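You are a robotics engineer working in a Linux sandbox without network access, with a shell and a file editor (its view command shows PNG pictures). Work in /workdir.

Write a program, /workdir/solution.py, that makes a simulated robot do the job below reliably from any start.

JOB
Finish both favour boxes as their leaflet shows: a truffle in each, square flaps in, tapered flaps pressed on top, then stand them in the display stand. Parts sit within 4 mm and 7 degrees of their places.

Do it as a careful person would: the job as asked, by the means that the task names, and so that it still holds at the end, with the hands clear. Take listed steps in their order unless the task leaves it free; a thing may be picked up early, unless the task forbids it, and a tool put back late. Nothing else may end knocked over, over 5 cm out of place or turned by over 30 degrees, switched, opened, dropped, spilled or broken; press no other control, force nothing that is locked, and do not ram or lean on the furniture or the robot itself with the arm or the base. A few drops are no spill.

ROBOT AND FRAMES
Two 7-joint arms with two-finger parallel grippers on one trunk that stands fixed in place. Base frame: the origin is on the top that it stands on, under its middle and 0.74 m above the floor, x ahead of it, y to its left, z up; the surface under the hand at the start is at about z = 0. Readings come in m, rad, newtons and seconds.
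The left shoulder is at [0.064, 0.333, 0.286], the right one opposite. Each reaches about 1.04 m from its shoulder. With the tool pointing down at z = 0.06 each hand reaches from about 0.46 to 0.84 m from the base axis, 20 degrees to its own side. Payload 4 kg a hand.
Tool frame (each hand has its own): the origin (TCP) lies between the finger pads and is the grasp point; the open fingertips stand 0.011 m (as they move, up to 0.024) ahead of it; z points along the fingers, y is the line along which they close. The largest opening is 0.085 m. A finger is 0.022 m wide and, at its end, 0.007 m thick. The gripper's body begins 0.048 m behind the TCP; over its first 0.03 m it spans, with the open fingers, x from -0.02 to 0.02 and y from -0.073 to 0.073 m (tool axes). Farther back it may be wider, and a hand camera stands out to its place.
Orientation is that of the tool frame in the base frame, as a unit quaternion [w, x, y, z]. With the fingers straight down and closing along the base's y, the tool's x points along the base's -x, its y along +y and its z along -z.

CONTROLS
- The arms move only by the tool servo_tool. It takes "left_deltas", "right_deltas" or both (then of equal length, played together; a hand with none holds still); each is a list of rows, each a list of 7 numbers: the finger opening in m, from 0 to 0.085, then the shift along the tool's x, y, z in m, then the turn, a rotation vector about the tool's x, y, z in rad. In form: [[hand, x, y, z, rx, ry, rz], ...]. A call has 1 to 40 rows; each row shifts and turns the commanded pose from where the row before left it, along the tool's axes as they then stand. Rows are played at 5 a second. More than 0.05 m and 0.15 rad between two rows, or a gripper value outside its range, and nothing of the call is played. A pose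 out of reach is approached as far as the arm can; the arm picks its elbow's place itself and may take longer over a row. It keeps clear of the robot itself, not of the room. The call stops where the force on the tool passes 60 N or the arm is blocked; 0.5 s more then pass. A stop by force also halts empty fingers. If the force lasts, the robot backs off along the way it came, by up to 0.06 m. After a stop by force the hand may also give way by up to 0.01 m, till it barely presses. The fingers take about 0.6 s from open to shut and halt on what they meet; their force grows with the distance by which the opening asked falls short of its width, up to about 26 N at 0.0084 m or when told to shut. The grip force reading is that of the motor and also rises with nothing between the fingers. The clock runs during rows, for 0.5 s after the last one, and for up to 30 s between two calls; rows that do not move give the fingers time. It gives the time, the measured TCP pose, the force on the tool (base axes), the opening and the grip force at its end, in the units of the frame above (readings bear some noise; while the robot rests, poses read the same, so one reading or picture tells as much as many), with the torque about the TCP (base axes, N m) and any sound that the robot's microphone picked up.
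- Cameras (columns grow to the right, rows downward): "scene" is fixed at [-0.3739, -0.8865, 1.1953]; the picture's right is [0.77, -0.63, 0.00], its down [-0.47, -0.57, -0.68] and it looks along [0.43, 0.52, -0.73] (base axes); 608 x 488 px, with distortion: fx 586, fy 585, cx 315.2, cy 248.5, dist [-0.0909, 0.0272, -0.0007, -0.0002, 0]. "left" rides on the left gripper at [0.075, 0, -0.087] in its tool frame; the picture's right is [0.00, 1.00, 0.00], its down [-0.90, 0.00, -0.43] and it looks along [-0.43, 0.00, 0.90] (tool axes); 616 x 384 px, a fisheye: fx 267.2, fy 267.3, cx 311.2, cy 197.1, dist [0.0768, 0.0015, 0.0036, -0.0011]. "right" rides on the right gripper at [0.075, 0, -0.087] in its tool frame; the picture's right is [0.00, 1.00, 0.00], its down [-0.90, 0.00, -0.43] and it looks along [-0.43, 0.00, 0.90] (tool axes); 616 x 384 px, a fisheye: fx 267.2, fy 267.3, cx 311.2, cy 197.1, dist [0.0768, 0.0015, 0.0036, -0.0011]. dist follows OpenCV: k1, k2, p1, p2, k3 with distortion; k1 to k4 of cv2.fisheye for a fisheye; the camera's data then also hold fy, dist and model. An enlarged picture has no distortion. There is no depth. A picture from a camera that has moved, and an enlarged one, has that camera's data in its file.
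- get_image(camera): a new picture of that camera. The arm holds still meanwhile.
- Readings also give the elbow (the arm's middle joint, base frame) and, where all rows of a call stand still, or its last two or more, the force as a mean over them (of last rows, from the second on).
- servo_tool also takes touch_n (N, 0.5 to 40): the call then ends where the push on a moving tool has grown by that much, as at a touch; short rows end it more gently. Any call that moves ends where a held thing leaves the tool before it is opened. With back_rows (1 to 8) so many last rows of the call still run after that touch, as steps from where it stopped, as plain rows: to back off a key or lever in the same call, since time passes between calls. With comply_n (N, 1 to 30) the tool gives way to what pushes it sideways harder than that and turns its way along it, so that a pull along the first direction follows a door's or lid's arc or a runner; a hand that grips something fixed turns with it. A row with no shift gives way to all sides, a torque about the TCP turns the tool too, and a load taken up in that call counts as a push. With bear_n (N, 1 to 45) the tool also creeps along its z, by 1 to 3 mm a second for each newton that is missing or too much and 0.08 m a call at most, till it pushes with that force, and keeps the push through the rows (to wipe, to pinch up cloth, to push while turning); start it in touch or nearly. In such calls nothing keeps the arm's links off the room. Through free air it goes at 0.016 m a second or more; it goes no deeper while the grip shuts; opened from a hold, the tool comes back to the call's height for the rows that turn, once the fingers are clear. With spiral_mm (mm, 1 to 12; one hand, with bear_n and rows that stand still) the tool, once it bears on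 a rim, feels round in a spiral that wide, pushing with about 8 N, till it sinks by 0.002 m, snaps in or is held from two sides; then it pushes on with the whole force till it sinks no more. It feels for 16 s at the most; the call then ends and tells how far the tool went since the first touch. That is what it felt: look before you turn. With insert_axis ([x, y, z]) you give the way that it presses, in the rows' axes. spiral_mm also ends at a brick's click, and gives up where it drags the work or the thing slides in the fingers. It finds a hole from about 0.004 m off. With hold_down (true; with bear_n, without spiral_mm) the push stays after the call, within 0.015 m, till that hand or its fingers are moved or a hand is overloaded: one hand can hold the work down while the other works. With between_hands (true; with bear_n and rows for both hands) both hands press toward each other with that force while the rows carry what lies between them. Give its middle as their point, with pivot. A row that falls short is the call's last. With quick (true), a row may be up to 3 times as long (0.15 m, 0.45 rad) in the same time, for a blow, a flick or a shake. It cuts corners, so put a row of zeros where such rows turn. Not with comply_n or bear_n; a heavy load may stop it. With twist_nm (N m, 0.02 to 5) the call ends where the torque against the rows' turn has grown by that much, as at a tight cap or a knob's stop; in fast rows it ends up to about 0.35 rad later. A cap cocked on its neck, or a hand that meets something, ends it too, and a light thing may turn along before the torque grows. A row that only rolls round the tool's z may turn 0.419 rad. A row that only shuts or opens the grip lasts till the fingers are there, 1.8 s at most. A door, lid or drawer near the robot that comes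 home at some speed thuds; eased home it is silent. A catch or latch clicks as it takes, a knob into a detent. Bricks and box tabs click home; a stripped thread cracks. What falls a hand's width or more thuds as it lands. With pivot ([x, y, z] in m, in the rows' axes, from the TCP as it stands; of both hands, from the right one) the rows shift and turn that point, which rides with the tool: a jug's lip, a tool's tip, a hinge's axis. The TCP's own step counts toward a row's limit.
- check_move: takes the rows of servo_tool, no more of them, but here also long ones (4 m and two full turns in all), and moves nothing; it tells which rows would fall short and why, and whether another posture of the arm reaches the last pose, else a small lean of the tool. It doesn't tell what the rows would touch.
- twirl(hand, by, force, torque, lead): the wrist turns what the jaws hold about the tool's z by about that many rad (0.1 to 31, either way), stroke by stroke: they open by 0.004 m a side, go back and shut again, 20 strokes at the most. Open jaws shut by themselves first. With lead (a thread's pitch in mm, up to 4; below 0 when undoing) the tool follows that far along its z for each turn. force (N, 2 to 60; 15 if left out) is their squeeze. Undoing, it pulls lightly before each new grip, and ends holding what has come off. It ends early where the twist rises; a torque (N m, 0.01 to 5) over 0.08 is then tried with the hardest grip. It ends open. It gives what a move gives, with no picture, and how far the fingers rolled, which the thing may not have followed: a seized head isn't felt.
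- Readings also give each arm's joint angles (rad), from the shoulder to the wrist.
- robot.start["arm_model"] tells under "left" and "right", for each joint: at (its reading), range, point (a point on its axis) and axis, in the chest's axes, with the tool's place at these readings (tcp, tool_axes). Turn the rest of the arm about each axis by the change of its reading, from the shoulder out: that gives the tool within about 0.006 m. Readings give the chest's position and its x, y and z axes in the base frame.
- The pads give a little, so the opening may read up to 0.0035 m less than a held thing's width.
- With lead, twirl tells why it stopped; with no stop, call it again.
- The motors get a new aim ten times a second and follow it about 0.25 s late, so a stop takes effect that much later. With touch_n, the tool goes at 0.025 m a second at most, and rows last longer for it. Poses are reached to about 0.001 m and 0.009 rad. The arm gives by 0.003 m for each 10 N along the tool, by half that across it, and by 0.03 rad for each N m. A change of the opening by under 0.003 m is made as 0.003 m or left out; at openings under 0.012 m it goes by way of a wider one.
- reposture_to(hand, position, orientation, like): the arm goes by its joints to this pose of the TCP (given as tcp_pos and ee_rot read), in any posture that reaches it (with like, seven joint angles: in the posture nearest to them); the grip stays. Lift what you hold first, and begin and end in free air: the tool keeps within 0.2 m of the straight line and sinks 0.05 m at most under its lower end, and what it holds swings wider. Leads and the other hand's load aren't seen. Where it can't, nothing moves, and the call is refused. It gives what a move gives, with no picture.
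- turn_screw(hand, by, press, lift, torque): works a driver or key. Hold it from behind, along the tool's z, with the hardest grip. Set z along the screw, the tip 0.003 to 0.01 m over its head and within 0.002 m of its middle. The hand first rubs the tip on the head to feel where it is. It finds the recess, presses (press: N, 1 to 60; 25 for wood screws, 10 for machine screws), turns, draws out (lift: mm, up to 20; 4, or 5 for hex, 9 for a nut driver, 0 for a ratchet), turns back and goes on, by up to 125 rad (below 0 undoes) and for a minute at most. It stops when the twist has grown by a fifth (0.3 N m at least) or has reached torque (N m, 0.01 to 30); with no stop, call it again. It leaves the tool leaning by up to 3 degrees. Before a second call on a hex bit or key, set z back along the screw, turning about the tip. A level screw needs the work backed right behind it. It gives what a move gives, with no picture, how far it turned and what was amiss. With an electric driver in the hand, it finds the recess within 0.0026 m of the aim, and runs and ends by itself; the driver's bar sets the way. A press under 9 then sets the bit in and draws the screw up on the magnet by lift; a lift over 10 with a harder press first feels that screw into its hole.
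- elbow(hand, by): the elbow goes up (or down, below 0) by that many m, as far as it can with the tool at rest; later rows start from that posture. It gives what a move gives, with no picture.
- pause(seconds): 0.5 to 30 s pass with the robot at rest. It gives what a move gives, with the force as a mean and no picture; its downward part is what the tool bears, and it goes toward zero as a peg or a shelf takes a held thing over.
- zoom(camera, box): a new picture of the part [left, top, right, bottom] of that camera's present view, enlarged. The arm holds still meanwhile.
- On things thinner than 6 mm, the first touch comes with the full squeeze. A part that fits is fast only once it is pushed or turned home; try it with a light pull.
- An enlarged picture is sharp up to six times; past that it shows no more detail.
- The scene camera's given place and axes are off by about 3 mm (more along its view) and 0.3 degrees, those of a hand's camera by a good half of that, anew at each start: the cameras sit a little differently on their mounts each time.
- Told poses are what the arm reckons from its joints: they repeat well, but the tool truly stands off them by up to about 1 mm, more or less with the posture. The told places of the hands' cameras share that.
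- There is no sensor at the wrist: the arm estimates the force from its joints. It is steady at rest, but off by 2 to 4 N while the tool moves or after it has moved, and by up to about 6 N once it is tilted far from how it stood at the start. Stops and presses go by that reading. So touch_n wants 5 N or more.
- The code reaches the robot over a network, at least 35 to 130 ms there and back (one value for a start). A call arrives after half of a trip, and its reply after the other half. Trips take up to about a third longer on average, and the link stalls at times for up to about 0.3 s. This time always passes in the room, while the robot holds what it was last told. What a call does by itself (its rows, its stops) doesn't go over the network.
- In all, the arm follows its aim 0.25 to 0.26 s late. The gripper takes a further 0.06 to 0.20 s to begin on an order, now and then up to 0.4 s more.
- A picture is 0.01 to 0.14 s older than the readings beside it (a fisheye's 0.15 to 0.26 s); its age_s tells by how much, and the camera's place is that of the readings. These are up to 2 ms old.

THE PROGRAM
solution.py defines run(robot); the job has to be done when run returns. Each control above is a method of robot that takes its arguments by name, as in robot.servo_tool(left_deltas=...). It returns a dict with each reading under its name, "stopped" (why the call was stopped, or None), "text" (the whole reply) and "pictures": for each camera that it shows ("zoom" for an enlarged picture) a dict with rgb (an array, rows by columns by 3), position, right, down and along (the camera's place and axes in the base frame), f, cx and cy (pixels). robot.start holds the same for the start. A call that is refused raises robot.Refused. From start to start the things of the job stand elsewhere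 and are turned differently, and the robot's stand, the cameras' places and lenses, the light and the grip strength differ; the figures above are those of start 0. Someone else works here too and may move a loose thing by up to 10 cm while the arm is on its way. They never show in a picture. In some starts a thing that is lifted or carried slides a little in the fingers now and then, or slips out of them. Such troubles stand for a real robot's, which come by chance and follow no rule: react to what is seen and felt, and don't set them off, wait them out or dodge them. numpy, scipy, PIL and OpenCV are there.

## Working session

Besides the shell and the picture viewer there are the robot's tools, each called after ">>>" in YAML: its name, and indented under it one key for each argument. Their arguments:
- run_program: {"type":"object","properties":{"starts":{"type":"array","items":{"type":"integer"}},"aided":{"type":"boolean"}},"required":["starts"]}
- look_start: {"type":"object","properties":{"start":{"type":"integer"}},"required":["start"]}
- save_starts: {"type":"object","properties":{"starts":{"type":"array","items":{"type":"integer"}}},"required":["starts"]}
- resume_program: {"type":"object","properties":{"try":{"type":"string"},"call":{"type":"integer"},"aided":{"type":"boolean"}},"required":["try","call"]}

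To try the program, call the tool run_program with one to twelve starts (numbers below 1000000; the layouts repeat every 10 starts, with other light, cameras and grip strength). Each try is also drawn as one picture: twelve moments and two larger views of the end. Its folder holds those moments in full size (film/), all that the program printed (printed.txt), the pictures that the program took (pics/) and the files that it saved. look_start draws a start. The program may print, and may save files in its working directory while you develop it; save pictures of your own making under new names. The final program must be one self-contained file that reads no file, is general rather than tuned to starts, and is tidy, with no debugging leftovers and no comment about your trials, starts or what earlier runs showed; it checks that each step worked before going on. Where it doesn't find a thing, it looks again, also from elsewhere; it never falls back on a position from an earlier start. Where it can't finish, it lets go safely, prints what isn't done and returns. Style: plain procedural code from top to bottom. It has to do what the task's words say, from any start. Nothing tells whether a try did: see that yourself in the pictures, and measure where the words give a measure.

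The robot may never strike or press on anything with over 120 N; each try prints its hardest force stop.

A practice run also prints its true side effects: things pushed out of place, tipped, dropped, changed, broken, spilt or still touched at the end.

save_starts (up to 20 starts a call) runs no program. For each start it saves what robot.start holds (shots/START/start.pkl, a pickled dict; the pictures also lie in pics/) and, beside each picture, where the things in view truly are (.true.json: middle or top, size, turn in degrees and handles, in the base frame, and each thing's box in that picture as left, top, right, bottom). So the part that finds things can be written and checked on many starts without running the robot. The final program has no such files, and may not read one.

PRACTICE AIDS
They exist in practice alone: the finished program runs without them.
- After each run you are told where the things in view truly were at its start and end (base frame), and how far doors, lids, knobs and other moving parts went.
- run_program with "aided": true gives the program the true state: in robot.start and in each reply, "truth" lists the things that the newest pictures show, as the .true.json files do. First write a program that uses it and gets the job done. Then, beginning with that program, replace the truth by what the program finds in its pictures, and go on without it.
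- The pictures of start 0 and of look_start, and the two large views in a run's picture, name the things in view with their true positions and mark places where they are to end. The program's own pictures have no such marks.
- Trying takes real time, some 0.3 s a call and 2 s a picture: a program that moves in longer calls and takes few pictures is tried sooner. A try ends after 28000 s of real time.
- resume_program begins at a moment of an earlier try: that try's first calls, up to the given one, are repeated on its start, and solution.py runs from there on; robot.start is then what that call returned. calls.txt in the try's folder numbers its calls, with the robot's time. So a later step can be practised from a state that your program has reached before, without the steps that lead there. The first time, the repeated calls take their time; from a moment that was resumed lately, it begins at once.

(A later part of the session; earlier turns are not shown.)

```bash
cd /workdir && ls && cat mk2.sh && wc -l p0.py p1.py p2.py && cat p1.py
```

```text
a1.py
cams.pkl
dev.py
dev_drop.py
dr.sh
dv.py
e1.py
e2.py
e3.py
e4.py
e5.py
e6.py
inside.pkl
lg.sh
lib.py
log.txt
mk.sh
mk2.sh
mont.py
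p0.py
p0_v1.py
p0_v2.py
p1.py
p1_v1.py
p1_v2.py
p2.py
p2_v1.py
p2_v2.py
pics
prog.py
runs
shots
sm.sh
solution.py
start0
t1.py
t10.py
t11.py
t12.py
t2.py
t3.py
t4.py
t5.py
t6.py
t7.py
t8.py
t9.py
v.png
vt.py
#!/bin/bash
# ./mk2.sh dev -> with logging hooks ; ./mk2.sh -> final
python3 - "$1" <<'P'
import sys
a=open('p1.py').read(); s=a+open('p0.py').read()+open('p2.py').read()
open('prog.py','w').write(s)
open('solution.py','w').write(s+(open('dev.py').read() if sys.argv[1]=='dev' else ''))
P
   35 p0.py
  448 p1.py
  614 p2.py
 1097 total
"""Fill, close and display two favour boxes.

The left hand drops a truffle into each box. The right hand folds the flaps by
closing its fingers over them, lifts each box by its base and passes it to the
left hand, which takes it by the mouth and stands it in a well of the stand.
"""
from types import SimpleNamespace

import cv2
import numpy as np
from scipy import ndimage
from scipy.spatial.transform import Rotation

# Sizes of the things, in metres. A box's frame has its origin in the middle of
# the square base, x along the mouth and z from the base to the mouth.
SIDE, BODY, HEIGHT, MOUTH, BORDER, HINGE = 0.0503, 0.100, 0.1225, 0.102, 0.0028, 0.0248
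SQUARE_FLAP = (0, 0.0488), (0.0249, 0.0488)  # two edges, each as distance from the hinge and length
TAPERED_FLAP = (0, 0.050), (0.0259, 0.0412)
GLUE_STRIP = (0.009, 0.0445), (0.0185, 0.0445)
CRADLE_HALF, CRADLE_TOP, BASE_IN_CRADLE = np.array([0.138, 0.030]), 0.065, 0.1305
CRADLE_PLAY = [0.01, 0.01, 0.001, 0.02, 0.003, 0.1]  # how a box may lie in the cradle, along and about its axes
STAND_HALF, STAND_TOP, WELL, WELL_FLOOR = np.array([0.135, 0.055]), 0.021, 0.052, 0.011
TRAY_HALF, TRAY_WALL, TRAY_FLOOR, TRAY_RIM = np.array([0.070, 0.040]), 0.004, 0.004, 0.012
TRUFFLE_WIDTH, TRUFFLE_RISE = 0.024, 0.011  # the rise is the height of its middle

# Flap angles (square, square, tapered, tapered) at each stage; 0 is upright.
STAGES = {"open": np.radians([5.5, 5.5, -15.5, -15.5]),
          "squares in": np.radians([90, 90, -15.5, -15.5]),
          "closed": ()}

UP = np.array([0.0, 0.0, 1.0])


# ---------------------------------------------------------------- geometry

def unit(vector):
    return np.asarray(vector, float) / np.linalg.norm(vector)


def rotation(vector):
    return Rotation.from_rotvec(vector).as_matrix()


def turn_between(first, second):
    """The rotation vector from one orientation to another, in the first one's axes."""
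    return Rotation.from_matrix(first.T @ second).as_rotvec()


def frame(z, x):
    """Axes with this z, and with x as near as possible to the given one."""
    z = unit(z)
    x = unit(x - z * np.dot(x, z))
    return np.column_stack([x, np.cross(z, x), z])


def level(degrees):
    return np.array([np.cos(np.radians(degrees)), np.sin(np.radians(degrees)), 0.0])


def heading(vector):
    return np.degrees(np.arctan2(vector[1], vector[0]))


def down(degrees):
    """Axes with z down and x (a hand's camera side) toward this heading."""
    return frame(-UP, level(degrees))


def nearest_turn(degrees, wanted, period):
    """The heading that equals `degrees` but for whole periods and lies nearest to `wanted`."""
    return wanted + (degrees - wanted + period / 2) % period - period / 2


def at_height(point, z):
    return np.array([point[0], point[1], z])


def pointing_down(x, y, z, degrees, lean=0):
    """A tool pose; a pose is a position and axes. The lean turns the fingers toward the camera's side."""
    return np.array([x, y, z]), down(degrees) @ rotation([0, np.radians(lean), 0])


def advanced(pose, distance):
    """The pose, shifted along its own z."""
    return pose[0] + pose[1][:, 2] * distance, pose[1]


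def raised(pose, z):
    """The pose, lifted to at least this height."""
    return at_height(pose[0], max(z, pose[0][2])), pose[1]


def ridden(pose, local):
    """Where a pose that is given in another one's frame lies."""
    return pose[0] + pose[1] @ local[0], pose[1] @ local[1]


def inverse(pose):
    return -pose[0] @ pose[1], pose[1].T


def tip_length(opening):
    """How far the fingertips stand ahead of the TCP: they swing on links as they close."""
    return np.sqrt(0.0575 ** 2 - (opening / 2 - 0.0055) ** 2) - 0.033


# ---------------------------------------------------------------- pictures

def project(picture, points):
    points = np.asarray(points, float) - picture["position"]
    x, y, z = (points @ picture[axis] for axis in ("right", "down", "along"))
    if picture.get("model") == "fisheye":
        radius = np.hypot(x, y) + 1e-9
        angle = np.arctan2(radius, z)
        scale = angle * np.polyval([*picture["dist"][::-1], 1], angle ** 2) / radius
    else:
        scale = 1 / np.maximum(z, 1e-3)
    return np.stack([picture["cx"] + picture["f"] * x * scale,
                     picture["cy"] + picture.get("fy", picture["f"]) * y * scale], -1)


def on_plane(picture, pixels, z):
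    """Where the rays through these pixels meet the level plane at height z."""
    focal = [picture["f"], picture.get("fy", picture["f"])]
    flat = (np.reshape(pixels, (-1, 2)) - [picture["cx"], picture["cy"]]) / focal
    if picture.get("model") == "fisheye":
        flat = cv2.fisheye.undistortPoints(flat[:, None], np.eye(3), np.array(picture["dist"], float))[:, 0]
    rays = flat[:, :1] * picture["right"] + flat[:, 1:] * picture["down"] + picture["along"]
    return picture["position"] + rays * (z - picture["position"][2]) / np.minimum(rays[:, 2:], -1e-3)


def colour(picture, name):
    """How strongly each pixel has the named colour, whatever its brightness: 0 to about 1."""
    if name not in picture:
        r, g, b = cv2.split(cv2.GaussianBlur(picture["rgb"].astype(np.float32), (0, 0), 0.8))
        excess = {"red": (r - 2 * g + np.minimum(b, r)) / 0.45,
                  "green": np.minimum(g - r, 2.5 * (g - b)) / 0.22,
                  "gold": (np.minimum(g, r) - b) / 0.36,
                  "blue": (b - g) / 0.10}[name]
        picture[name] = np.clip(excess / (r + g + b + 20), 0, 1)
    return picture[name]


def read(image, pixels):
    """The image's values at these pixels; 0 outside of it."""
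    return ndimage.map_coordinates(image, [pixels[..., 1], pixels[..., 0]], order=1, output=np.float32)


# ---------------------------------------------------------------- shapes
# A shape is a list of layers, painted in order; a layer is a list of polygons
# (corners, 1 if it has the thing's colour else 0), seen only from the side on
# which their corners run anticlockwise.

def facing(corners, outward):
    corners = np.array(corners, float)
    normal = np.cross(corners[1] - corners[0], corners[2] - corners[0])
    return corners if normal @ outward > 0 else corners[::-1]


def inset(triangle, margin):
    lengths = np.linalg.norm(np.roll(triangle, 1, 0) - np.roll(triangle, 2, 0), axis=1)
    centre = lengths @ triangle / lengths.sum()
    radius = np.linalg.norm(np.cross(triangle[1] - triangle[0], triangle[2] - triangle[0])) / lengths.sum()
    return centre + (triangle - centre) * (1 - margin / radius)


def both_sides(corners):
    return [(np.array(corners), 1), (np.array(corners)[::-1], 1)]


def flap_polygon(index, angle, edges):
    outward = level((-45, 135, 45, -135)[index])
    hinge, along = np.cross(UP, outward), -np.sin(angle) * outward - np.cos(angle) * UP
    (near, near_length), (far, far_length) = edges
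    corners = [outward * HINGE + along * distance + hinge * length / 2 for distance, length in
               ((near, near_length), (near, -near_length), (far, -far_length), (far, far_length))]
    return facing(corners, np.cos(angle) * outward - np.sin(angle) * UP)


def box_shape(flaps=()):
    """Red card with patterned panels; without flap angles, a closed box."""
    corner, end = SIDE / np.sqrt(2), MOUTH / 2
    body = both_sides([[end, 0, BODY], [-end, 0, BODY], [-end, 0, HEIGHT], [end, 0, HEIGHT]])
    body.append((facing([level(angle) * corner for angle in (0, 90, 180, 270)], -UP), 1))
    for y in (-1, 1):
        panels = [[[x * corner, 0, 0], [0, y * corner, 0], [x * end, 0, BODY]] for x in (-1, 1)]
        for panel in panels + [[[0, y * corner, 0], [end, 0, BODY], [-end, 0, BODY]]]:
            panel = facing(panel, [0, y, 0])
            body += [(panel, 1), (inset(panel, BORDER), 0)]
    layers = [body]
    for index, angle in enumerate(flaps):
        if index < 2:
            glue = flap_polygon(index, angle, GLUE_STRIP)
            layers.append(both_sides(flap_polygon(index, angle, SQUARE_FLAP)) + [(glue, 0)])
        else:
            layers.append(both_sides(flap_polygon(index, angle, TAPERED_FLAP)))
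    return layers


def well_shape(_=()):
    """A well's green floor: a square with its diagonals along x and y."""
    return [both_sides([level(angle) * WELL / np.sqrt(2) for angle in (0, 90, 180, 270)])]


def outline(corners):
    """Points about 2 mm apart round a polygon, and the way the edge runs at each."""
    points, ways = [], []
    for start, end in zip(corners, np.roll(corners, -1, 0)):
        count = int(np.linalg.norm(end - start) / 0.00203) + 1
        points.append(np.linspace(start, end, count, endpoint=False))
        ways.append(np.tile(unit(end - start), (count, 1)))
    return np.vstack(points), np.vstack(ways)


def finger_hulls(picture):
    """The pixels that the fingers of the camera's own hand cover, as convex hulls."""
    position, axes, opening = picture["hand"]
    tip = tip_length(opening)
    for side in (-1, 1):
        for sections in ([(0.012, 0.009, tip + 0.001), (0.015, 0.022, tip - 0.04)],
                         [(0.021, 0.035, tip - 0.04), (0.021, 0.05, -0.05)]):
            corners = [[x * half, side * (opening / 2 + y), z] for half, thick, z in sections
                       for x in (-1, 1) for y in (-0.001, thick)]
            pixels = project(picture, position + np.array(corners) @ axes.T)
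            yield cv2.convexHull(np.clip(pixels, -5000, 5000).astype(np.int32))


def expected_edges(picture, layers, pose, lowest):
    """Which outline points lie on a colour edge in this picture, and the way into the colour there."""
    position, axes = pose
    eye = (picture["position"] - position) @ axes
    label = np.zeros(picture["rgb"].shape[:2], np.uint8)
    order = layers[:1] + sorted(layers[1:], key=lambda layer: -np.linalg.norm(layer[0][0].mean(0) - eye))
    for corners, value in (polygon for layer in order for polygon in layer):
        if np.cross(corners[1] - corners[0], corners[2] - corners[0]) @ (eye - corners[0]) > 0:
            pixels = project(picture, position + outline(corners)[0] @ axes.T)
            cv2.fillPoly(label, [np.round(np.clip(pixels, -5000, 5000) * 8).astype(np.int32)], value, shift=3)
    label = label.astype(np.float32) + 1
    for hull in finger_hulls(picture):
        cv2.fillConvexPoly(label, hull, 0)
    points, ways = (np.vstack(part) for part in zip(*(outline(c) for layer in layers for c, _ in layer)))
    points = position + points @ axes.T
    pixels = project(picture, points)
    tangent = project(picture, points + 0.001 * ways @ axes.T) - pixels
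    tangent /= np.linalg.norm(tangent, axis=1, keepdims=True) + 1e-9
    normal = tangent[:, ::-1] * [1, -1]
    sides = np.array([[read(label, pixels + across * normal + along * tangent) for along in (-3, 3)]
                      for across in (-1.6, 1.6)])
    step = (sides[1] - sides[0]).mean(0)
    chosen = np.flatnonzero((np.abs(step) > 0.75) & (sides.min((0, 1)) > 0.99) & (points[:, 2] > lowest))
    return chosen, points[chosen], normal[chosen] * np.sign(step[chosen])[:, None]


def pixel_size(picture, points):
    return np.linalg.norm(points - picture["position"], axis=-1) / picture["f"]


def find_edges(picture, name, points, inward, reach):
    """How many pixels inward of each point the colour sets in; nan where it doesn't within reach."""
    size = pixel_size(picture, points)[:, None]
    span = max(3, int(1.5 * reach / size.mean()))
    steps = np.arange(-span - 2, span + 3)
    profile = read(colour(picture, name), project(picture, points)[:, None] + steps[:, None] * inward[:, None])
    width = max(1.0, 0.0003 / size.mean())
    slope = ndimage.gaussian_filter1d(profile, width, axis=1, order=1, mode="nearest") * width * 2.5
    peaks = (slope >= np.roll(slope, 1, 1)) & (slope >= np.roll(slope, -1, 1)) & (slope > 0.2)
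    rating = (peaks * slope * np.exp(-0.5 * (steps / span * 1.5) ** 2))[:, 2:-2]
    best, rows = rating.argmax(1) + 2, np.arange(len(points))
    before, top, after = (slope[rows, best + k] for k in (-1, 0, 1))
    return np.where(rating.max(1) > 0, steps[best] + (after - before) / (4 * top - 2 * before - 2 * after + 1e-6), np.nan)


def best_shift(picture, name, layers, pose, shifts, lowest=-1):
    """Of these shifts of the pose, the one that puts the shape's edges best onto the colour's."""
    _, points, inward = expected_edges(picture, layers, pose, lowest)
    if len(points) < 10:
        return shifts[0], 0.0
    gap = max(1.0, 0.0015 / pixel_size(picture, points).mean())
    image = cv2.GaussianBlur(colour(picture, name), (0, 0), 0.7 * gap)
    pixels = project(picture, points[None, ::2] + shifts[:, None])
    scores = (read(image, pixels + gap * inward[::2]) - read(image, pixels - gap * inward[::2])).mean(1)
    return shifts[scores.argmax()], scores.max()


def grid(reach, step):
    line = np.arange(-reach, reach + step / 2, step)
    return np.array([[x, y, 0] for x in line for y in line])


def fit(pictures, name, shape, pose, spread, flaps=(), basis=None, camera_spread=0.0, lowest=-1):
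    """Fit a shape to the colour edges in the pictures.

    `spread` tells how far the pose may be off, along and about the axes of `basis`
    (its own if none is given). The flap angles are fitted too, and with
    `camera_spread` the camera's offset on its hand. `match` is the share of the
    edge points that lie where they should, `support` their lead over the others.
    """
    basis = pose[1] if basis is None else basis
    spread = np.r_[spread, [camera_spread] * 3, [0.1] * len(flaps)]
    free = np.flatnonzero(spread)
    change = np.zeros(len(spread))

    def posed(change, mount=np.zeros((3, 3))):
        return pose[0] + basis @ change[:3] - mount @ change[6:9], rotation(basis @ change[3:6]) @ pose[1]

    def all_points(change):
        return np.vstack([outline(corners)[0] for layer in shape(flaps + change[9:]) for corners, _ in layer])

    matching, count = 0, 1
    for reach in (0.004, 0.0028, 0.002, 0.0014, 0.001, 0.001):
        trials = [change] + [change + 1e-4 * np.eye(len(change))[k] for k in free]
        outlines = [all_points(change)] * (len(trials) - len(flaps))
        outlines += [all_points(trial) for trial in trials[len(outlines):]]
        slopes, misses = [], []
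        for picture in pictures:
            poses = [posed(trial, picture["hand"][1]) for trial in trials]
            chosen, points, inward = expected_edges(picture, shape(flaps + change[9:]), poses[0], lowest)
            if len(chosen) < 20:
                continue
            size = pixel_size(picture, points)
            places = np.array([(project(picture, position + local[chosen] @ axes.T) * inward).sum(1) * size
                               for (position, axes), local in zip(poses, outlines)])
            slopes.append((places[1:] - places[0]).T / 1e-4)
            misses.append(find_edges(picture, name, points, inward, reach) * size)
        if not misses:
            break
        slopes, misses = np.vstack(slopes), np.concatenate(misses)
        found = np.isfinite(misses)
        slopes, misses, step = slopes[found], misses[found], np.zeros(len(free))
        for _ in range(4):
            weights = 1 / (1 + ((misses - slopes @ step) / (0.4 * reach)) ** 2) ** 2 / (0.0006 + 0.3 * reach) ** 2
            step = np.linalg.solve((slopes.T * weights) @ slopes + np.diag(spread[free] ** -2),
                                   (slopes.T * weights) @ misses - change[free] / spread[free] ** 2)
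        change[free] += step
        matching, count = (np.abs(misses - slopes @ step) < 0.0007).sum(), len(found)
    return SimpleNamespace(pose=posed(change), flaps=flaps + change[9:], offset=change[6:9],
                           match=matching / count, support=2 * matching - count)


# ---------------------------------------------------------------- things in a picture

def on_work_top(point):
    return -0.03 < point[0] < 0.38 and -0.5 < point[1] < 0.35


def patches(picture, name, least):
    mask = (colour(picture, name) > least).astype(np.uint8)
    contours = cv2.findContours(mask, cv2.RETR_EXTERNAL, cv2.CHAIN_APPROX_NONE)[0]
    return [cv2.convexHull(contour) for contour in contours if len(contour) > 15]


def rectangles(picture, name, z, size):
    """Middle and long side's heading of the coloured rectangles of this size that lie at height z."""
    for least in (0.35, 0.2, 0.5):
        found = []
        for patch in patches(picture, name, least):
            corners = (on_plane(picture, patch, z)[:, :2] * 1000).astype(np.float32)
            middle, sides, angle = cv2.minAreaRect(corners)
            middle = at_height(np.array(middle) / 1000, z)
            if (np.abs(np.sort(sides)[::-1] / 1000 - size).max() < 0.009 and on_work_top(middle)
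                    and cv2.contourArea(corners) > 0.8 * np.prod(sides)):
                found.append((middle, angle + 90 * (sides[1] > sides[0])))
        if found:
            return found
    return []


def tray_in(picture):
    for middle, angle in rectangles(picture, "blue", TRAY_RIM - 0.003, 2 * TRAY_HALF):
        return middle, frame(UP, level(angle))
    return None


def beyond(points, pose, half):
    """How far each point lies outside of a level rectangle; below 0 inside it."""
    return (np.abs((points - pose[0]) @ pose[1])[..., :2] - half).max(-1)


def floor_under(points, scene, margin):
    """The height of the top, tray, stand or cradle under each point, with all walls thicker by the margin."""
    stand, cradle = (((first + second) / 2, frame(UP, first - second)) for first, second in
                     ([well[0] for well in scene.wells], [box.pose[0] for box in scene.boxes]))
    wells = [((middle, axes @ rotation(UP * np.pi / 4)), WELL / 2, WELL_FLOOR) for middle, axes in scene.wells]
    blocks = [(cradle, CRADLE_HALF, CRADLE_TOP, []), (stand, STAND_HALF, STAND_TOP, wells)]
    if scene.tray:
        blocks.append((scene.tray, TRAY_HALF, TRAY_RIM, [(scene.tray, TRAY_HALF - TRAY_WALL, TRAY_FLOOR)]))
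    floor = 0.0
    for pose, half, top, hollows in blocks:
        heights = np.where(beyond(points, pose, half) < margin, top, 0.0)
        for pose, half, bottom in hollows:
            heights[beyond(points, pose, half) < -margin] = bottom
        floor = np.maximum(floor, heights)
    return floor


def golden_spots(picture):
    """The middle and width, in pixels, of each golden disc, also of one that is half hidden."""
    for patch in patches(picture, "gold", 0.5):
        middle, radius = cv2.minEnclosingCircle(patch)
        if cv2.contourArea(patch) > 0.35 * np.pi * radius ** 2:
            yield np.array(middle), 2 * radius


def truffles_in(picture, scene):
    """The middles of the loose truffles; each lies as far down its line of sight as there is room for it."""
    ball = grid(TRUFFLE_RISE, 0.001)
    ball = ball[np.linalg.norm(ball, axis=1) < TRUFFLE_RISE]
    ball[:, 2] = -np.sqrt(TRUFFLE_RISE ** 2 - (ball ** 2).sum(1))
    found = []
    for pixel, pixel_width in golden_spots(picture):
        line = on_plane(picture, pixel, TRUFFLE_RISE + np.arange(0.0001, CRADLE_TOP + 0.001, 0.001)[:, None])
        undersides = line[:, None] + ball
        middle = line[(undersides[..., 2] > floor_under(undersides, scene, -0.0015)).all(1).argmax()]
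        boxed = any(np.linalg.norm((middle - box.pose[0])[:2]) < 0.045 for box in scene.boxes)
        if 0.55 < pixel_width * pixel_size(picture, middle) / TRUFFLE_WIDTH < 1.25 and on_work_top(middle) and not boxed:
            found.append(middle)
    return found


def truffle_inside(picture, pose):
    """Whether a truffle shows in a box's opening: it has more green in it than blue, the red card less."""
    pixels = project(picture, pose[0] + grid(0.02, 0.0005) @ (pose[1] @ rotation(UP * np.pi / 4)).T)
    smooth = cv2.GaussianBlur(picture["rgb"].astype(np.float32), (0, 0), 3)
    red, green, blue = (read(channel, pixels) for channel in cv2.split(smooth))
    return ((green > blue + 3) & (red > green)).mean() > 0.025


def red_spots(picture, z):
    """The places at height z in which the picture shows about a box's worth of red, reddest first."""
    cells = np.stack(np.meshgrid(np.arange(-0.02, 0.34, 0.004), np.arange(-0.45, 0.35, 0.004), z), -1)[:, :, 0]
    amount = ndimage.gaussian_filter(read(colour(picture, "red"), project(picture, cells)), 4)
    peaks = (amount == ndimage.maximum_filter(amount, 17)) & (amount > 0.25)
    return cells[peaks][np.argsort(-amount[peaks])]


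def cradled_box_in(picture, stages, middle, headings, reach):
    """The best fit of a box that stands base up near this place, with which of the stages it is at."""
    middle, fits = at_height(middle, BASE_IN_CRADLE), []
    for stage in stages:
        flaps, guesses = STAGES[stage], []
        for angle in headings:
            shift, score = best_shift(picture, "red", box_shape(flaps), (middle, down(angle)),
                                      grid(reach, 0.002), CRADLE_TOP)
            guesses.append((score, middle + shift, down(angle)))
        for _, *pose in sorted(guesses, key=lambda guess: -guess[0])[:2]:
            fits.append(fit([picture], "red", box_shape, pose, CRADLE_PLAY, flaps, lowest=CRADLE_TOP))
            fits[-1].stage = stage
    return max(fits, key=lambda box: box.support)
```

```bash
cd /workdir && cat p0.py && sed -n 1,330p p2.py
```

```text
# ---------------------------------------------------------------- poses

WIDE_OPEN, TRUFFLE_OPEN, TRUFFLE_LOOSE, TRUFFLE_SHUT = 0.085, 0.036, 0.031, 0.020
LOW, CLEAR, HIGH = 0.07, 0.205, 0.38  # at these heights a hand passes over the stand, the boxes, the leaflet
ACROSS_SQUARES, ACROSS_TAPERS = 135, 45  # the hand's heading from a box's mouth

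# The hand, wrist and camera as balls in the tool's frame: x, y, z and radius.
HAND_BALLS = np.array([[0, 0.045, -0.06, 0.022], [0, -0.045, -0.06, 0.022], [0, 0, -0.11, 0.042],
                       [0, 0, -0.17, 0.046], [0, 0, -0.24, 0.046], [0, 0, -0.31, 0.05],
                       [0.075, 0, -0.095, 0.026], [0.058, 0.025, -0.15, 0.025], [0.058, -0.025, -0.15, 0.025]])

# A change of posture swings the hand wide, so the arms rest far from the shelf on the wall.
REST = {"left": pointing_down(0.26, 0.52, HIGH, -60), "right": pointing_down(0.22, -0.65, 0.35, -90)}
POSTURE = {"left": [-0.7, -0.15, 0.05, 1.77, 0, 1.53, 1.8], "right": [-0.8, 0.1, 0.3, 1.6, 0, 1.4, -0.4]}
WAY_IN = {"left": [pointing_down(0.33, 0.33, HIGH, -80), pointing_down(0.30, 0.15, HIGH, -90),
                   pointing_down(0.25, 0.05, 0.30, -90)],
          "right": [pointing_down(0.30, -0.40, HIGH, -60), pointing_down(0.22, -0.05, 0.30, -20)]}
CRADLE_VIEWS = {"left": [pointing_down(0.24, 0.11, 0.30, -170), pointing_down(0.22, -0.03, 0.36, 0),
                         pointing_down(0.20, 0.10, 0.30, -90)],
                "right": [pointing_down(0.16, 0.10, 0.30, 0), pointing_down(0.18, 0.0, 0.30, 45),
                          pointing_down(0.20, 0.15, 0.28, -45)]}
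TRUFFLE_VIEWS = [pointing_down(0.13, -0.13, 0.22, -90), pointing_down(0.22, -0.20, 0.26, -90, 20),
                 pointing_down(0.22, -0.15, 0.26, -170), pointing_down(0.26, 0.11, 0.30, -170),
                 pointing_down(0.13, 0.12, 0.28, -170), pointing_down(0.22, -0.03, 0.36, 0)]
STAND_VIEWS = [pointing_down(0.23, -0.02, 0.33, -90, 20), pointing_down(0.23, -0.12, 0.30, -90, 25),
               pointing_down(0.23, 0.06, 0.33, -90, 20)]

# A box's pose in the tool's frame when it is held by its base, and by the band at its mouth.
BASE_HOLD = np.array([0, 0, -0.003]), rotation(UP * np.radians(225))
BAND_AXES = rotation([0, np.radians(-20), 0]) @ frame(-UP, level(0))
BAND_HOLD = np.array([0, 0, 0.009]) - BAND_AXES[:, 2] * HEIGHT, BAND_AXES
JAW_PLAY = [0.005, 0.001, 0.005, 0.01, 0.1, 0.01]  # how a held box may shift, along and about the tool's axes
OFFERED = np.array([0.32, -0.03, 0.46]), frame(np.array([0, 1, 0.18]), UP)  # a box's pose as it changes hands


# ---------------------------------------------------------------- the robot

class Trouble(Exception):
    """A step did not go as it should."""


def connect(robot):
    """What the program keeps track of about the robot, for each hand.

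    `aim` is the commanded pose. `load` tells of a held thing: where it can be
    set down safely and, for a box, its pose in the tool's frame.
    """
    bot = SimpleNamespace(robot=robot, reply=robot.start, clicks=0,
                          aim={}, opening={}, load={}, camera={}, camera_offset={}, shoulder={})
    for hand in ("left", "right"):
        position, axes = bot.aim[hand] = measured(bot, hand)
        picture = robot.start["pictures"][hand]
        bot.opening[hand] = min(width(bot, hand), WIDE_OPEN)
        bot.camera[hand] = {**picture, "position": (picture["position"] - position) @ axes,
                            **{axis: picture[axis] @ axes for axis in ("right", "down", "along")}}
        bot.camera_offset[hand] = np.zeros(3)
        bot.shoulder[hand] = np.add(robot.start["chest position"], robot.start["arm_model"][hand]["point"][0])
    return bot


def measured(bot, hand):
    w, x, y, z = bot.reply[f"{hand}_ee_rot"]
    return np.array(bot.reply[f"{hand}_tcp_pos"]), Rotation.from_quat([x, y, z, w]).as_matrix()


def width(bot, hand):
    return bot.reply[f"{hand}_gripper_width"]


def rows_through(start, poses, opening, step=0.04, turn=0.12):
    rows = []
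    for (position, axes), (end, end_axes) in zip([start, *poses], poses):
        twist = turn_between(axes, end_axes)
        count = int(max(np.linalg.norm(end - position) / step, np.linalg.norm(twist) / turn)) + 1
        rows += [np.r_[opening, (end - position) @ axes @ rotation(twist * k / count) / count, twist / count].tolist()
                 for k in range(count)]
    return rows


def in_reach(bot, hand, *poses):
    rows = rows_through(bot.aim[hand], poses, bot.opening[hand], 0.1, 0.3)
    return "every row is in reach" in bot.robot.check_move(**{f"{hand}_deltas": rows})["text"]


def move(bot, hand, *poses, opening=None, step=0.04, touch=None):
    """Go in straight lines through the poses. With `touch`, tell whether that push ended the move."""
    opening = bot.opening[hand] = bot.opening[hand] if opening is None else opening
    rows = rows_through(bot.aim[hand], poses, opening, step) + [[opening] + [0.0] * 6] * 2
    options = {"touch_n": touch} if touch else {}
    for first in range(0, len(rows), 40):
        bot.reply = bot.robot.servo_tool(**{f"{hand}_deltas": rows[first:first + 40]}, **options)
        bot.clicks += bot.reply["text"].count("click")
        stopped = bot.reply["stopped"] or ""
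        if stopped or "out of reach" in bot.reply["text"]:
            bot.aim[hand] = measured(bot, hand)
            if "as much as was asked" in stopped:
                return True
            if "left the tool" in stopped:
                bot.load.clear()
                raise Trouble("the held thing slipped out of the fingers")
            raise Trouble(f"the {hand} hand stopped short ({stopped or 'out of reach'})")
    # The rows are relative, so what is known of the aim drifts; in free air the readings correct it.
    (position, axes), (reached, reached_axes) = poses[-1], measured(bot, hand)
    if np.linalg.norm(bot.reply[f"{hand}_ft_force"]) < 4:
        position = (position + reached) / 2
        axes = axes @ rotation(turn_between(axes, reached_axes) / 4)
    bot.aim[hand] = position, axes
    return False


def grip(bot, hand, opening):
    move(bot, hand, bot.aim[hand], opening=opening)
    return width(bot, hand)


def release(bot, hand):
    grip(bot, hand, bot.load.pop(hand).opening)


def look(bot, hand, point=None, radius=0.05):
    """A picture from a hand's camera: whole, or enlarged round a point."""
    position, axes = measured(bot, hand)
    camera = bot.camera[hand]
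    if point is None:
        picture = bot.robot.get_image(camera=hand)["pictures"][hand]
    else:
        point = (point - position) @ axes
        size = np.array(camera["rgb"].shape[1::-1])
        half = np.clip(radius / pixel_size(camera, point), 32, 150)
        middle = np.clip(project(camera, point), half, size - half)
        box = np.r_[middle - half, middle + half].astype(int).tolist()
        picture = bot.robot.zoom(camera=hand, box=box)["pictures"]["zoom"]
    return {**picture, "position": picture["position"] + axes @ bot.camera_offset[hand],
            "hand": (position, axes, width(bot, hand))}


def at_rest(bot, hand):
    return np.linalg.norm(bot.aim[hand][0] - REST[hand][0]) < 0.01


def rest(bot, hand):
    """Rise, go out of the way, and there put the arm into its working posture."""
    if at_rest(bot, hand):
        return
    (_, y, z), axes = raised(bot.aim[hand], HIGH)
    y = np.clip(y, bot.shoulder[hand][1] - 0.4, bot.shoulder[hand][1] + 0.4)
    upright = np.array([0.25, y, z]), frame(-UP, axes[:, 0] + axes[:, 2] * axes[2, 0])
    route = [raised(bot.aim[hand], CLEAR), upright, WAY_IN[hand][0], REST[hand]]
    while len(route) > 1 and not in_reach(bot, hand, *route):
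        route.pop()
    move(bot, hand, *route)
    position, axes = REST[hand]
    x, y, z, w = Rotation.from_matrix(axes).as_quat().tolist()
    bot.reply = bot.robot.reposture_to(hand=hand, position=position.tolist(), orientation=[w, x, y, z],
                                       like=POSTURE[hand])
    bot.aim[hand] = measured(bot, hand)
    if not at_rest(bot, hand):
        raise Trouble(f"the {hand} hand did not get to its rest")


def route_to(bot, hand, pose):
    route = WAY_IN[hand] if at_rest(bot, hand) else [raised(bot.aim[hand], CLEAR)]
    if np.linalg.norm(turn_between(route[-1][1], pose[1])) > 2:
        route = route + [((route[-1][0] + raised(pose, CLEAR)[0]) / 2, WAY_IN[hand][-1][1])]
    return route + [raised(pose, CLEAR), pose]


def go(bot, hand, pose, opening=None):
    """Travel to a pose over the things on the top; an arm that has wound itself up rests first."""
    if not in_reach(bot, hand, *route_to(bot, hand, pose)):
        rest(bot, hand)
    move(bot, hand, *route_to(bot, hand, pose), opening=opening)


def with_retries(step, bot, *arguments, tries=4):
    for _ in range(tries - 1):
        try:
            return step(bot, *arguments)
        except Trouble as trouble:
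            print(f"Trying again: {trouble}.")
    return step(bot, *arguments)


def let_go(bot, hand):
    """Set down whatever a hand still holds, and take the hand away."""
    if hand in bot.load:
        pose = bot.load[hand].safe_place
        move(bot, hand, raised(bot.aim[hand], 0.3), raised(pose, 0.3), raised(pose, pose[0][2] + 0.06))
        move(bot, hand, pose, step=0.005, touch=5)
        release(bot, hand)
    rest(bot, hand)


# ---------------------------------------------------------------- finding the boxes and the stand

def search_cradle(bot, scene, hand, count):
    """Look from one viewpoint after another till this many boxes are seen base up; farthest left first."""
    for viewpoint in CRADLE_VIEWS[hand]:
        go(bot, hand, viewpoint)
        boxes = []
        for spot in red_spots(look(bot, hand), BASE_IN_CRADLE + 0.01)[:count + 2]:
            picture = look(bot, hand, at_height(spot, 0.115), 0.08)
            box = cradled_box_in(picture, scene.stages, spot, range(-180, 0, 10), 0.02)
            if box.match > 0.55 and all(np.linalg.norm(box.pose[0] - other.pose[0]) > SIDE for other in boxes):
                boxes.append(box)
            if len(boxes) == count:
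                scene.boxes = sorted(boxes, key=lambda box: -box.pose[0][1])
                return
    raise Trouble("the boxes are not to be seen in their cradle")


def search_stand(bot, scene, count):
    """Find this many empty wells, as poses with x along the stand; farthest left first."""
    for viewpoint in STAND_VIEWS:
        go(bot, "left", viewpoint)
        wells = rectangles(look(bot, "left"), "green", WELL_FLOOR, [WELL, WELL])
        if len(wells) == count:
            wells.sort(key=lambda well: -well[0][1])
            along = heading(wells[1][0] - wells[0][0] if count == 2 else scene.wells[0][1][:, 0])
            scene.wells = [(middle, frame(UP, level(nearest_turn(angle + 45, along, 90)))) for middle, angle in wells]
            return
    raise Trouble("the stand's wells are not to be seen")


def mouth_heading(box):
    return nearest_turn(heading(box.pose[1][:, 0]), -90, 180)


def inspect(bot, scene, hand, index, viewpoint, opening=None):
    """Bring a box's record up to date from close by; `viewpoint` gives the hand's pose for a box."""
    for _ in range(3):
        box = scene.boxes[index]
        go(bot, hand, viewpoint(bot, box), opening)
        picture = look(bot, hand, box.pose[0], 0.05)
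        seen = cradled_box_in(picture, scene.stages, box.pose[0], [mouth_heading(box)], 0.016)
        if seen.match < 0.6:
            search_cradle(bot, scene, hand, len(scene.boxes))
            continue
        seen.picture = picture
        scene.boxes[index] = seen
        if np.linalg.norm(seen.pose[0] - box.pose[0]) < 0.012:
            return seen
    raise Trouble("a box is not where it was seen")


def calibrate(bot, scene, hand, viewpoints):
    """Find how the camera truly sits on the hand, from views of an open box with the hand turned differently."""
    views = [inspect(bot, scene, hand, 1, viewpoint, WIDE_OPEN) for viewpoint in viewpoints]
    both = fit([view.picture for view in views], "red", box_shape, views[-1].pose, CRADLE_PLAY,
               STAGES["open"], camera_spread=0.003, lowest=CRADLE_TOP)
    if both.match > 0.6 and np.abs(both.offset).max() < 0.006:
        bot.camera_offset[hand] = bot.camera_offset[hand] + both.offset


# ---------------------------------------------------------------- truffles

def camera_over(_, box):
    """The left hand's pose that puts its camera straight over a box."""
    return at_height(box.pose[0] + [0.075, 0, 0], CLEAR), down(-170)


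def fingers_over(bot, box):
    """The left hand's pose that holds a truffle straight over a box; close to its shoulder it has to lean."""
    away = unit(at_height(box.pose[0] - bot.shoulder["left"], 0))
    for lean in (0, 10, 20):
        axes = rotation(np.cross(UP, away) * np.radians(lean)) @ down(mouth_heading(box) + ACROSS_TAPERS)
        pose = advanced((box.pose[0] + 0.06 * UP, axes), -0.016)
        if in_reach(bot, "left", pose, (pose[0] - 0.01 * away - 0.045 * UP, axes)):
            break
    return pose


def search_truffles(bot, scene):
    """The loose truffles, farthest left first; as pinches fail, the search begins from other viewpoints."""
    first = len(scene.failed_pinches) // 2
    for viewpoint in TRUFFLE_VIEWS[first:] + TRUFFLE_VIEWS[:first]:
        go(bot, "left", viewpoint, TRUFFLE_OPEN)
        picture = look(bot, "left")
        scene.tray = tray_in(picture) or scene.tray
        truffles = truffles_in(picture, scene)
        if truffles:
            return sorted(truffles, key=lambda place: -place[1])
    raise Trouble("no truffle is to be seen")


def room_for_hand(bot, scene, pose):
    """The least gap between the hand and the top, leaflet, right arm, boxes and cradle."""
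    balls, radii = pose[0] + HAND_BALLS[:, :3] @ pose[1].T, HAND_BALLS[:, 3]
    x, z = balls[:, 0], balls[:, 2]
    posts = [(bot.shoulder["right"], 0.05, 0, 0.2), (bot.shoulder["right"], 0.075, 0.2, 1)]
    for box in scene.boxes:
        posts += [(box.pose[0], 0.05, 0, 0.16), (box.pose[0], 0.085, 0, CRADLE_TOP)]
    gaps = [z - radii, 0.315 + 0.4 * np.minimum(z, 0.4) - x - radii]
    for middle, radius, bottom, top in posts:
        across = np.linalg.norm(balls[:, :2] - middle[:2], axis=1) - radius
        gaps.append((np.hypot(np.maximum(across, 0), np.maximum(z - top, 0)) - radii)[z > bottom])
    return np.concatenate(gaps).min()


def way_is_free(bot, scene, route):
    """Whether hand and fingers get along these straight lines without meeting anything."""
    for (start, axes), (end, end_axes) in zip(route, route[1:]):
        for share in np.linspace(0, 1, 12):
            pose = start + (end - start) * share, axes @ rotation(turn_between(axes, end_axes) * share)
            if room_for_hand(bot, scene, pose) < 0.002 or floor_under(pose[0][None], scene, 0.04) > pose[0][2] - 0.04:
                return False
    return True


def deepest_pinch(scene, truffle, axes):
    """Where the fingertips get farthest round a truffle without meeting anything: cover, tip, swept points."""
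    fingers = np.array([[x, side * (TRUFFLE_OPEN / 2 + y), z] for x in np.linspace(-0.011, 0.011, 5)
                        for side in (-1, 1) for y in (-0.006, -0.001, 0.004, 0.008) for z in np.linspace(0, -0.03, 6)])
    shifts = np.array([[aside, 0, depth] for aside in (0, 0.004, -0.004, 0.008, -0.008)
                       for depth in np.arange(0.008, -0.0035, -0.001)])
    points = truffle + (shifts[:, None] + fingers) @ axes.T
    free = (points[..., 2] - floor_under(points, scene, 0.003)).min(1) > 0.0009
    covers = np.where(free, np.minimum(shifts[:, 2], 0.011 - np.abs(shifts[:, 0])), -np.inf)
    best = np.argmax(covers - np.abs(shifts[:, 0]) / 5)
    return covers[best], truffle + axes @ shifts[best], points[best]


def truffle_grasps(bot, scene, truffle, others):
    """Poses for pinching a truffle, best first, each with how far the pads reach past its middle."""
    grasps = []
    for angle in range(-180, 31, 15):
        for lean in range(-40, 46, 5):
            axes = pointing_down(*truffle, angle, lean)[1]
            cover, tip, points = deepest_pinch(scene, truffle, axes)
            pose = advanced((tip, axes), -tip_length(TRUFFLE_WIDTH))
            room = min(room_for_hand(bot, scene, advanced(pose, -back)) for back in (0, 0.05, 0.1))
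            apart = all(np.linalg.norm((points - other)[:, :2], axis=1).min() > 0.016 for other in others)
            failed = any(np.linalg.norm(pose[0] - position) < 0.02 and np.linalg.norm(turn_between(axes, tried)) < 0.6
                         for position, tried in scene.failed_pinches)
            if np.isfinite(cover) and room > 0.003 and apart:
                rating = (1000 * min(cover, 0.007) + 300 * min(room - 0.025, 0)
                          - abs(lean) / 12 - abs(angle + 90) / 100 - 10 * failed)
                grasps.append((rating, pose, cover))
    return [grasp[1:] for grasp in sorted(grasps, key=lambda grasp: -grasp[0])]


def choose_grasp(bot, grasps):
    """The first of the grasps that the arm reaches, if possible with some play for a correction."""
    for play in (0.006, 0):
        for pose, depth in grasps:
            round_it = [(pose[0] + play * level(angle), pose[1]) for angle in (0, 90, 180, 270)]
            if in_reach(bot, "left", raised(advanced(pose, -0.1), CLEAR), advanced(pose, -0.1), pose, *round_it):
                return pose, depth
    raise Trouble("the truffle is out of reach")


def pinch_truffle(bot, scene):
    """Close the left fingers on a truffle; gives the grip's depth, the truffle's place and the others'."""
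    truffle, *others = search_truffles(bot, scene)
    pose, depth = choose_grasp(bot, truffle_grasps(bot, scene, truffle, others))
    scene.failed_pinches.append(pose)
    move(bot, "left", raised(advanced(pose, -0.1), CLEAR), advanced(pose, -0.1))
    for back in (0.06, 0.024):
        blocked = move(bot, "left", advanced(pose, -back), step=0.02, touch=8)
        picture = look(bot, "left", truffle, 0.035)
        shifts = [on_plane(picture, pixel, truffle[2])[0] - truffle for pixel, _ in golden_spots(picture)]
        shift = min(shifts, key=np.linalg.norm, default=None)
        if blocked or shift is None or np.linalg.norm(shift) > 0.008:
```

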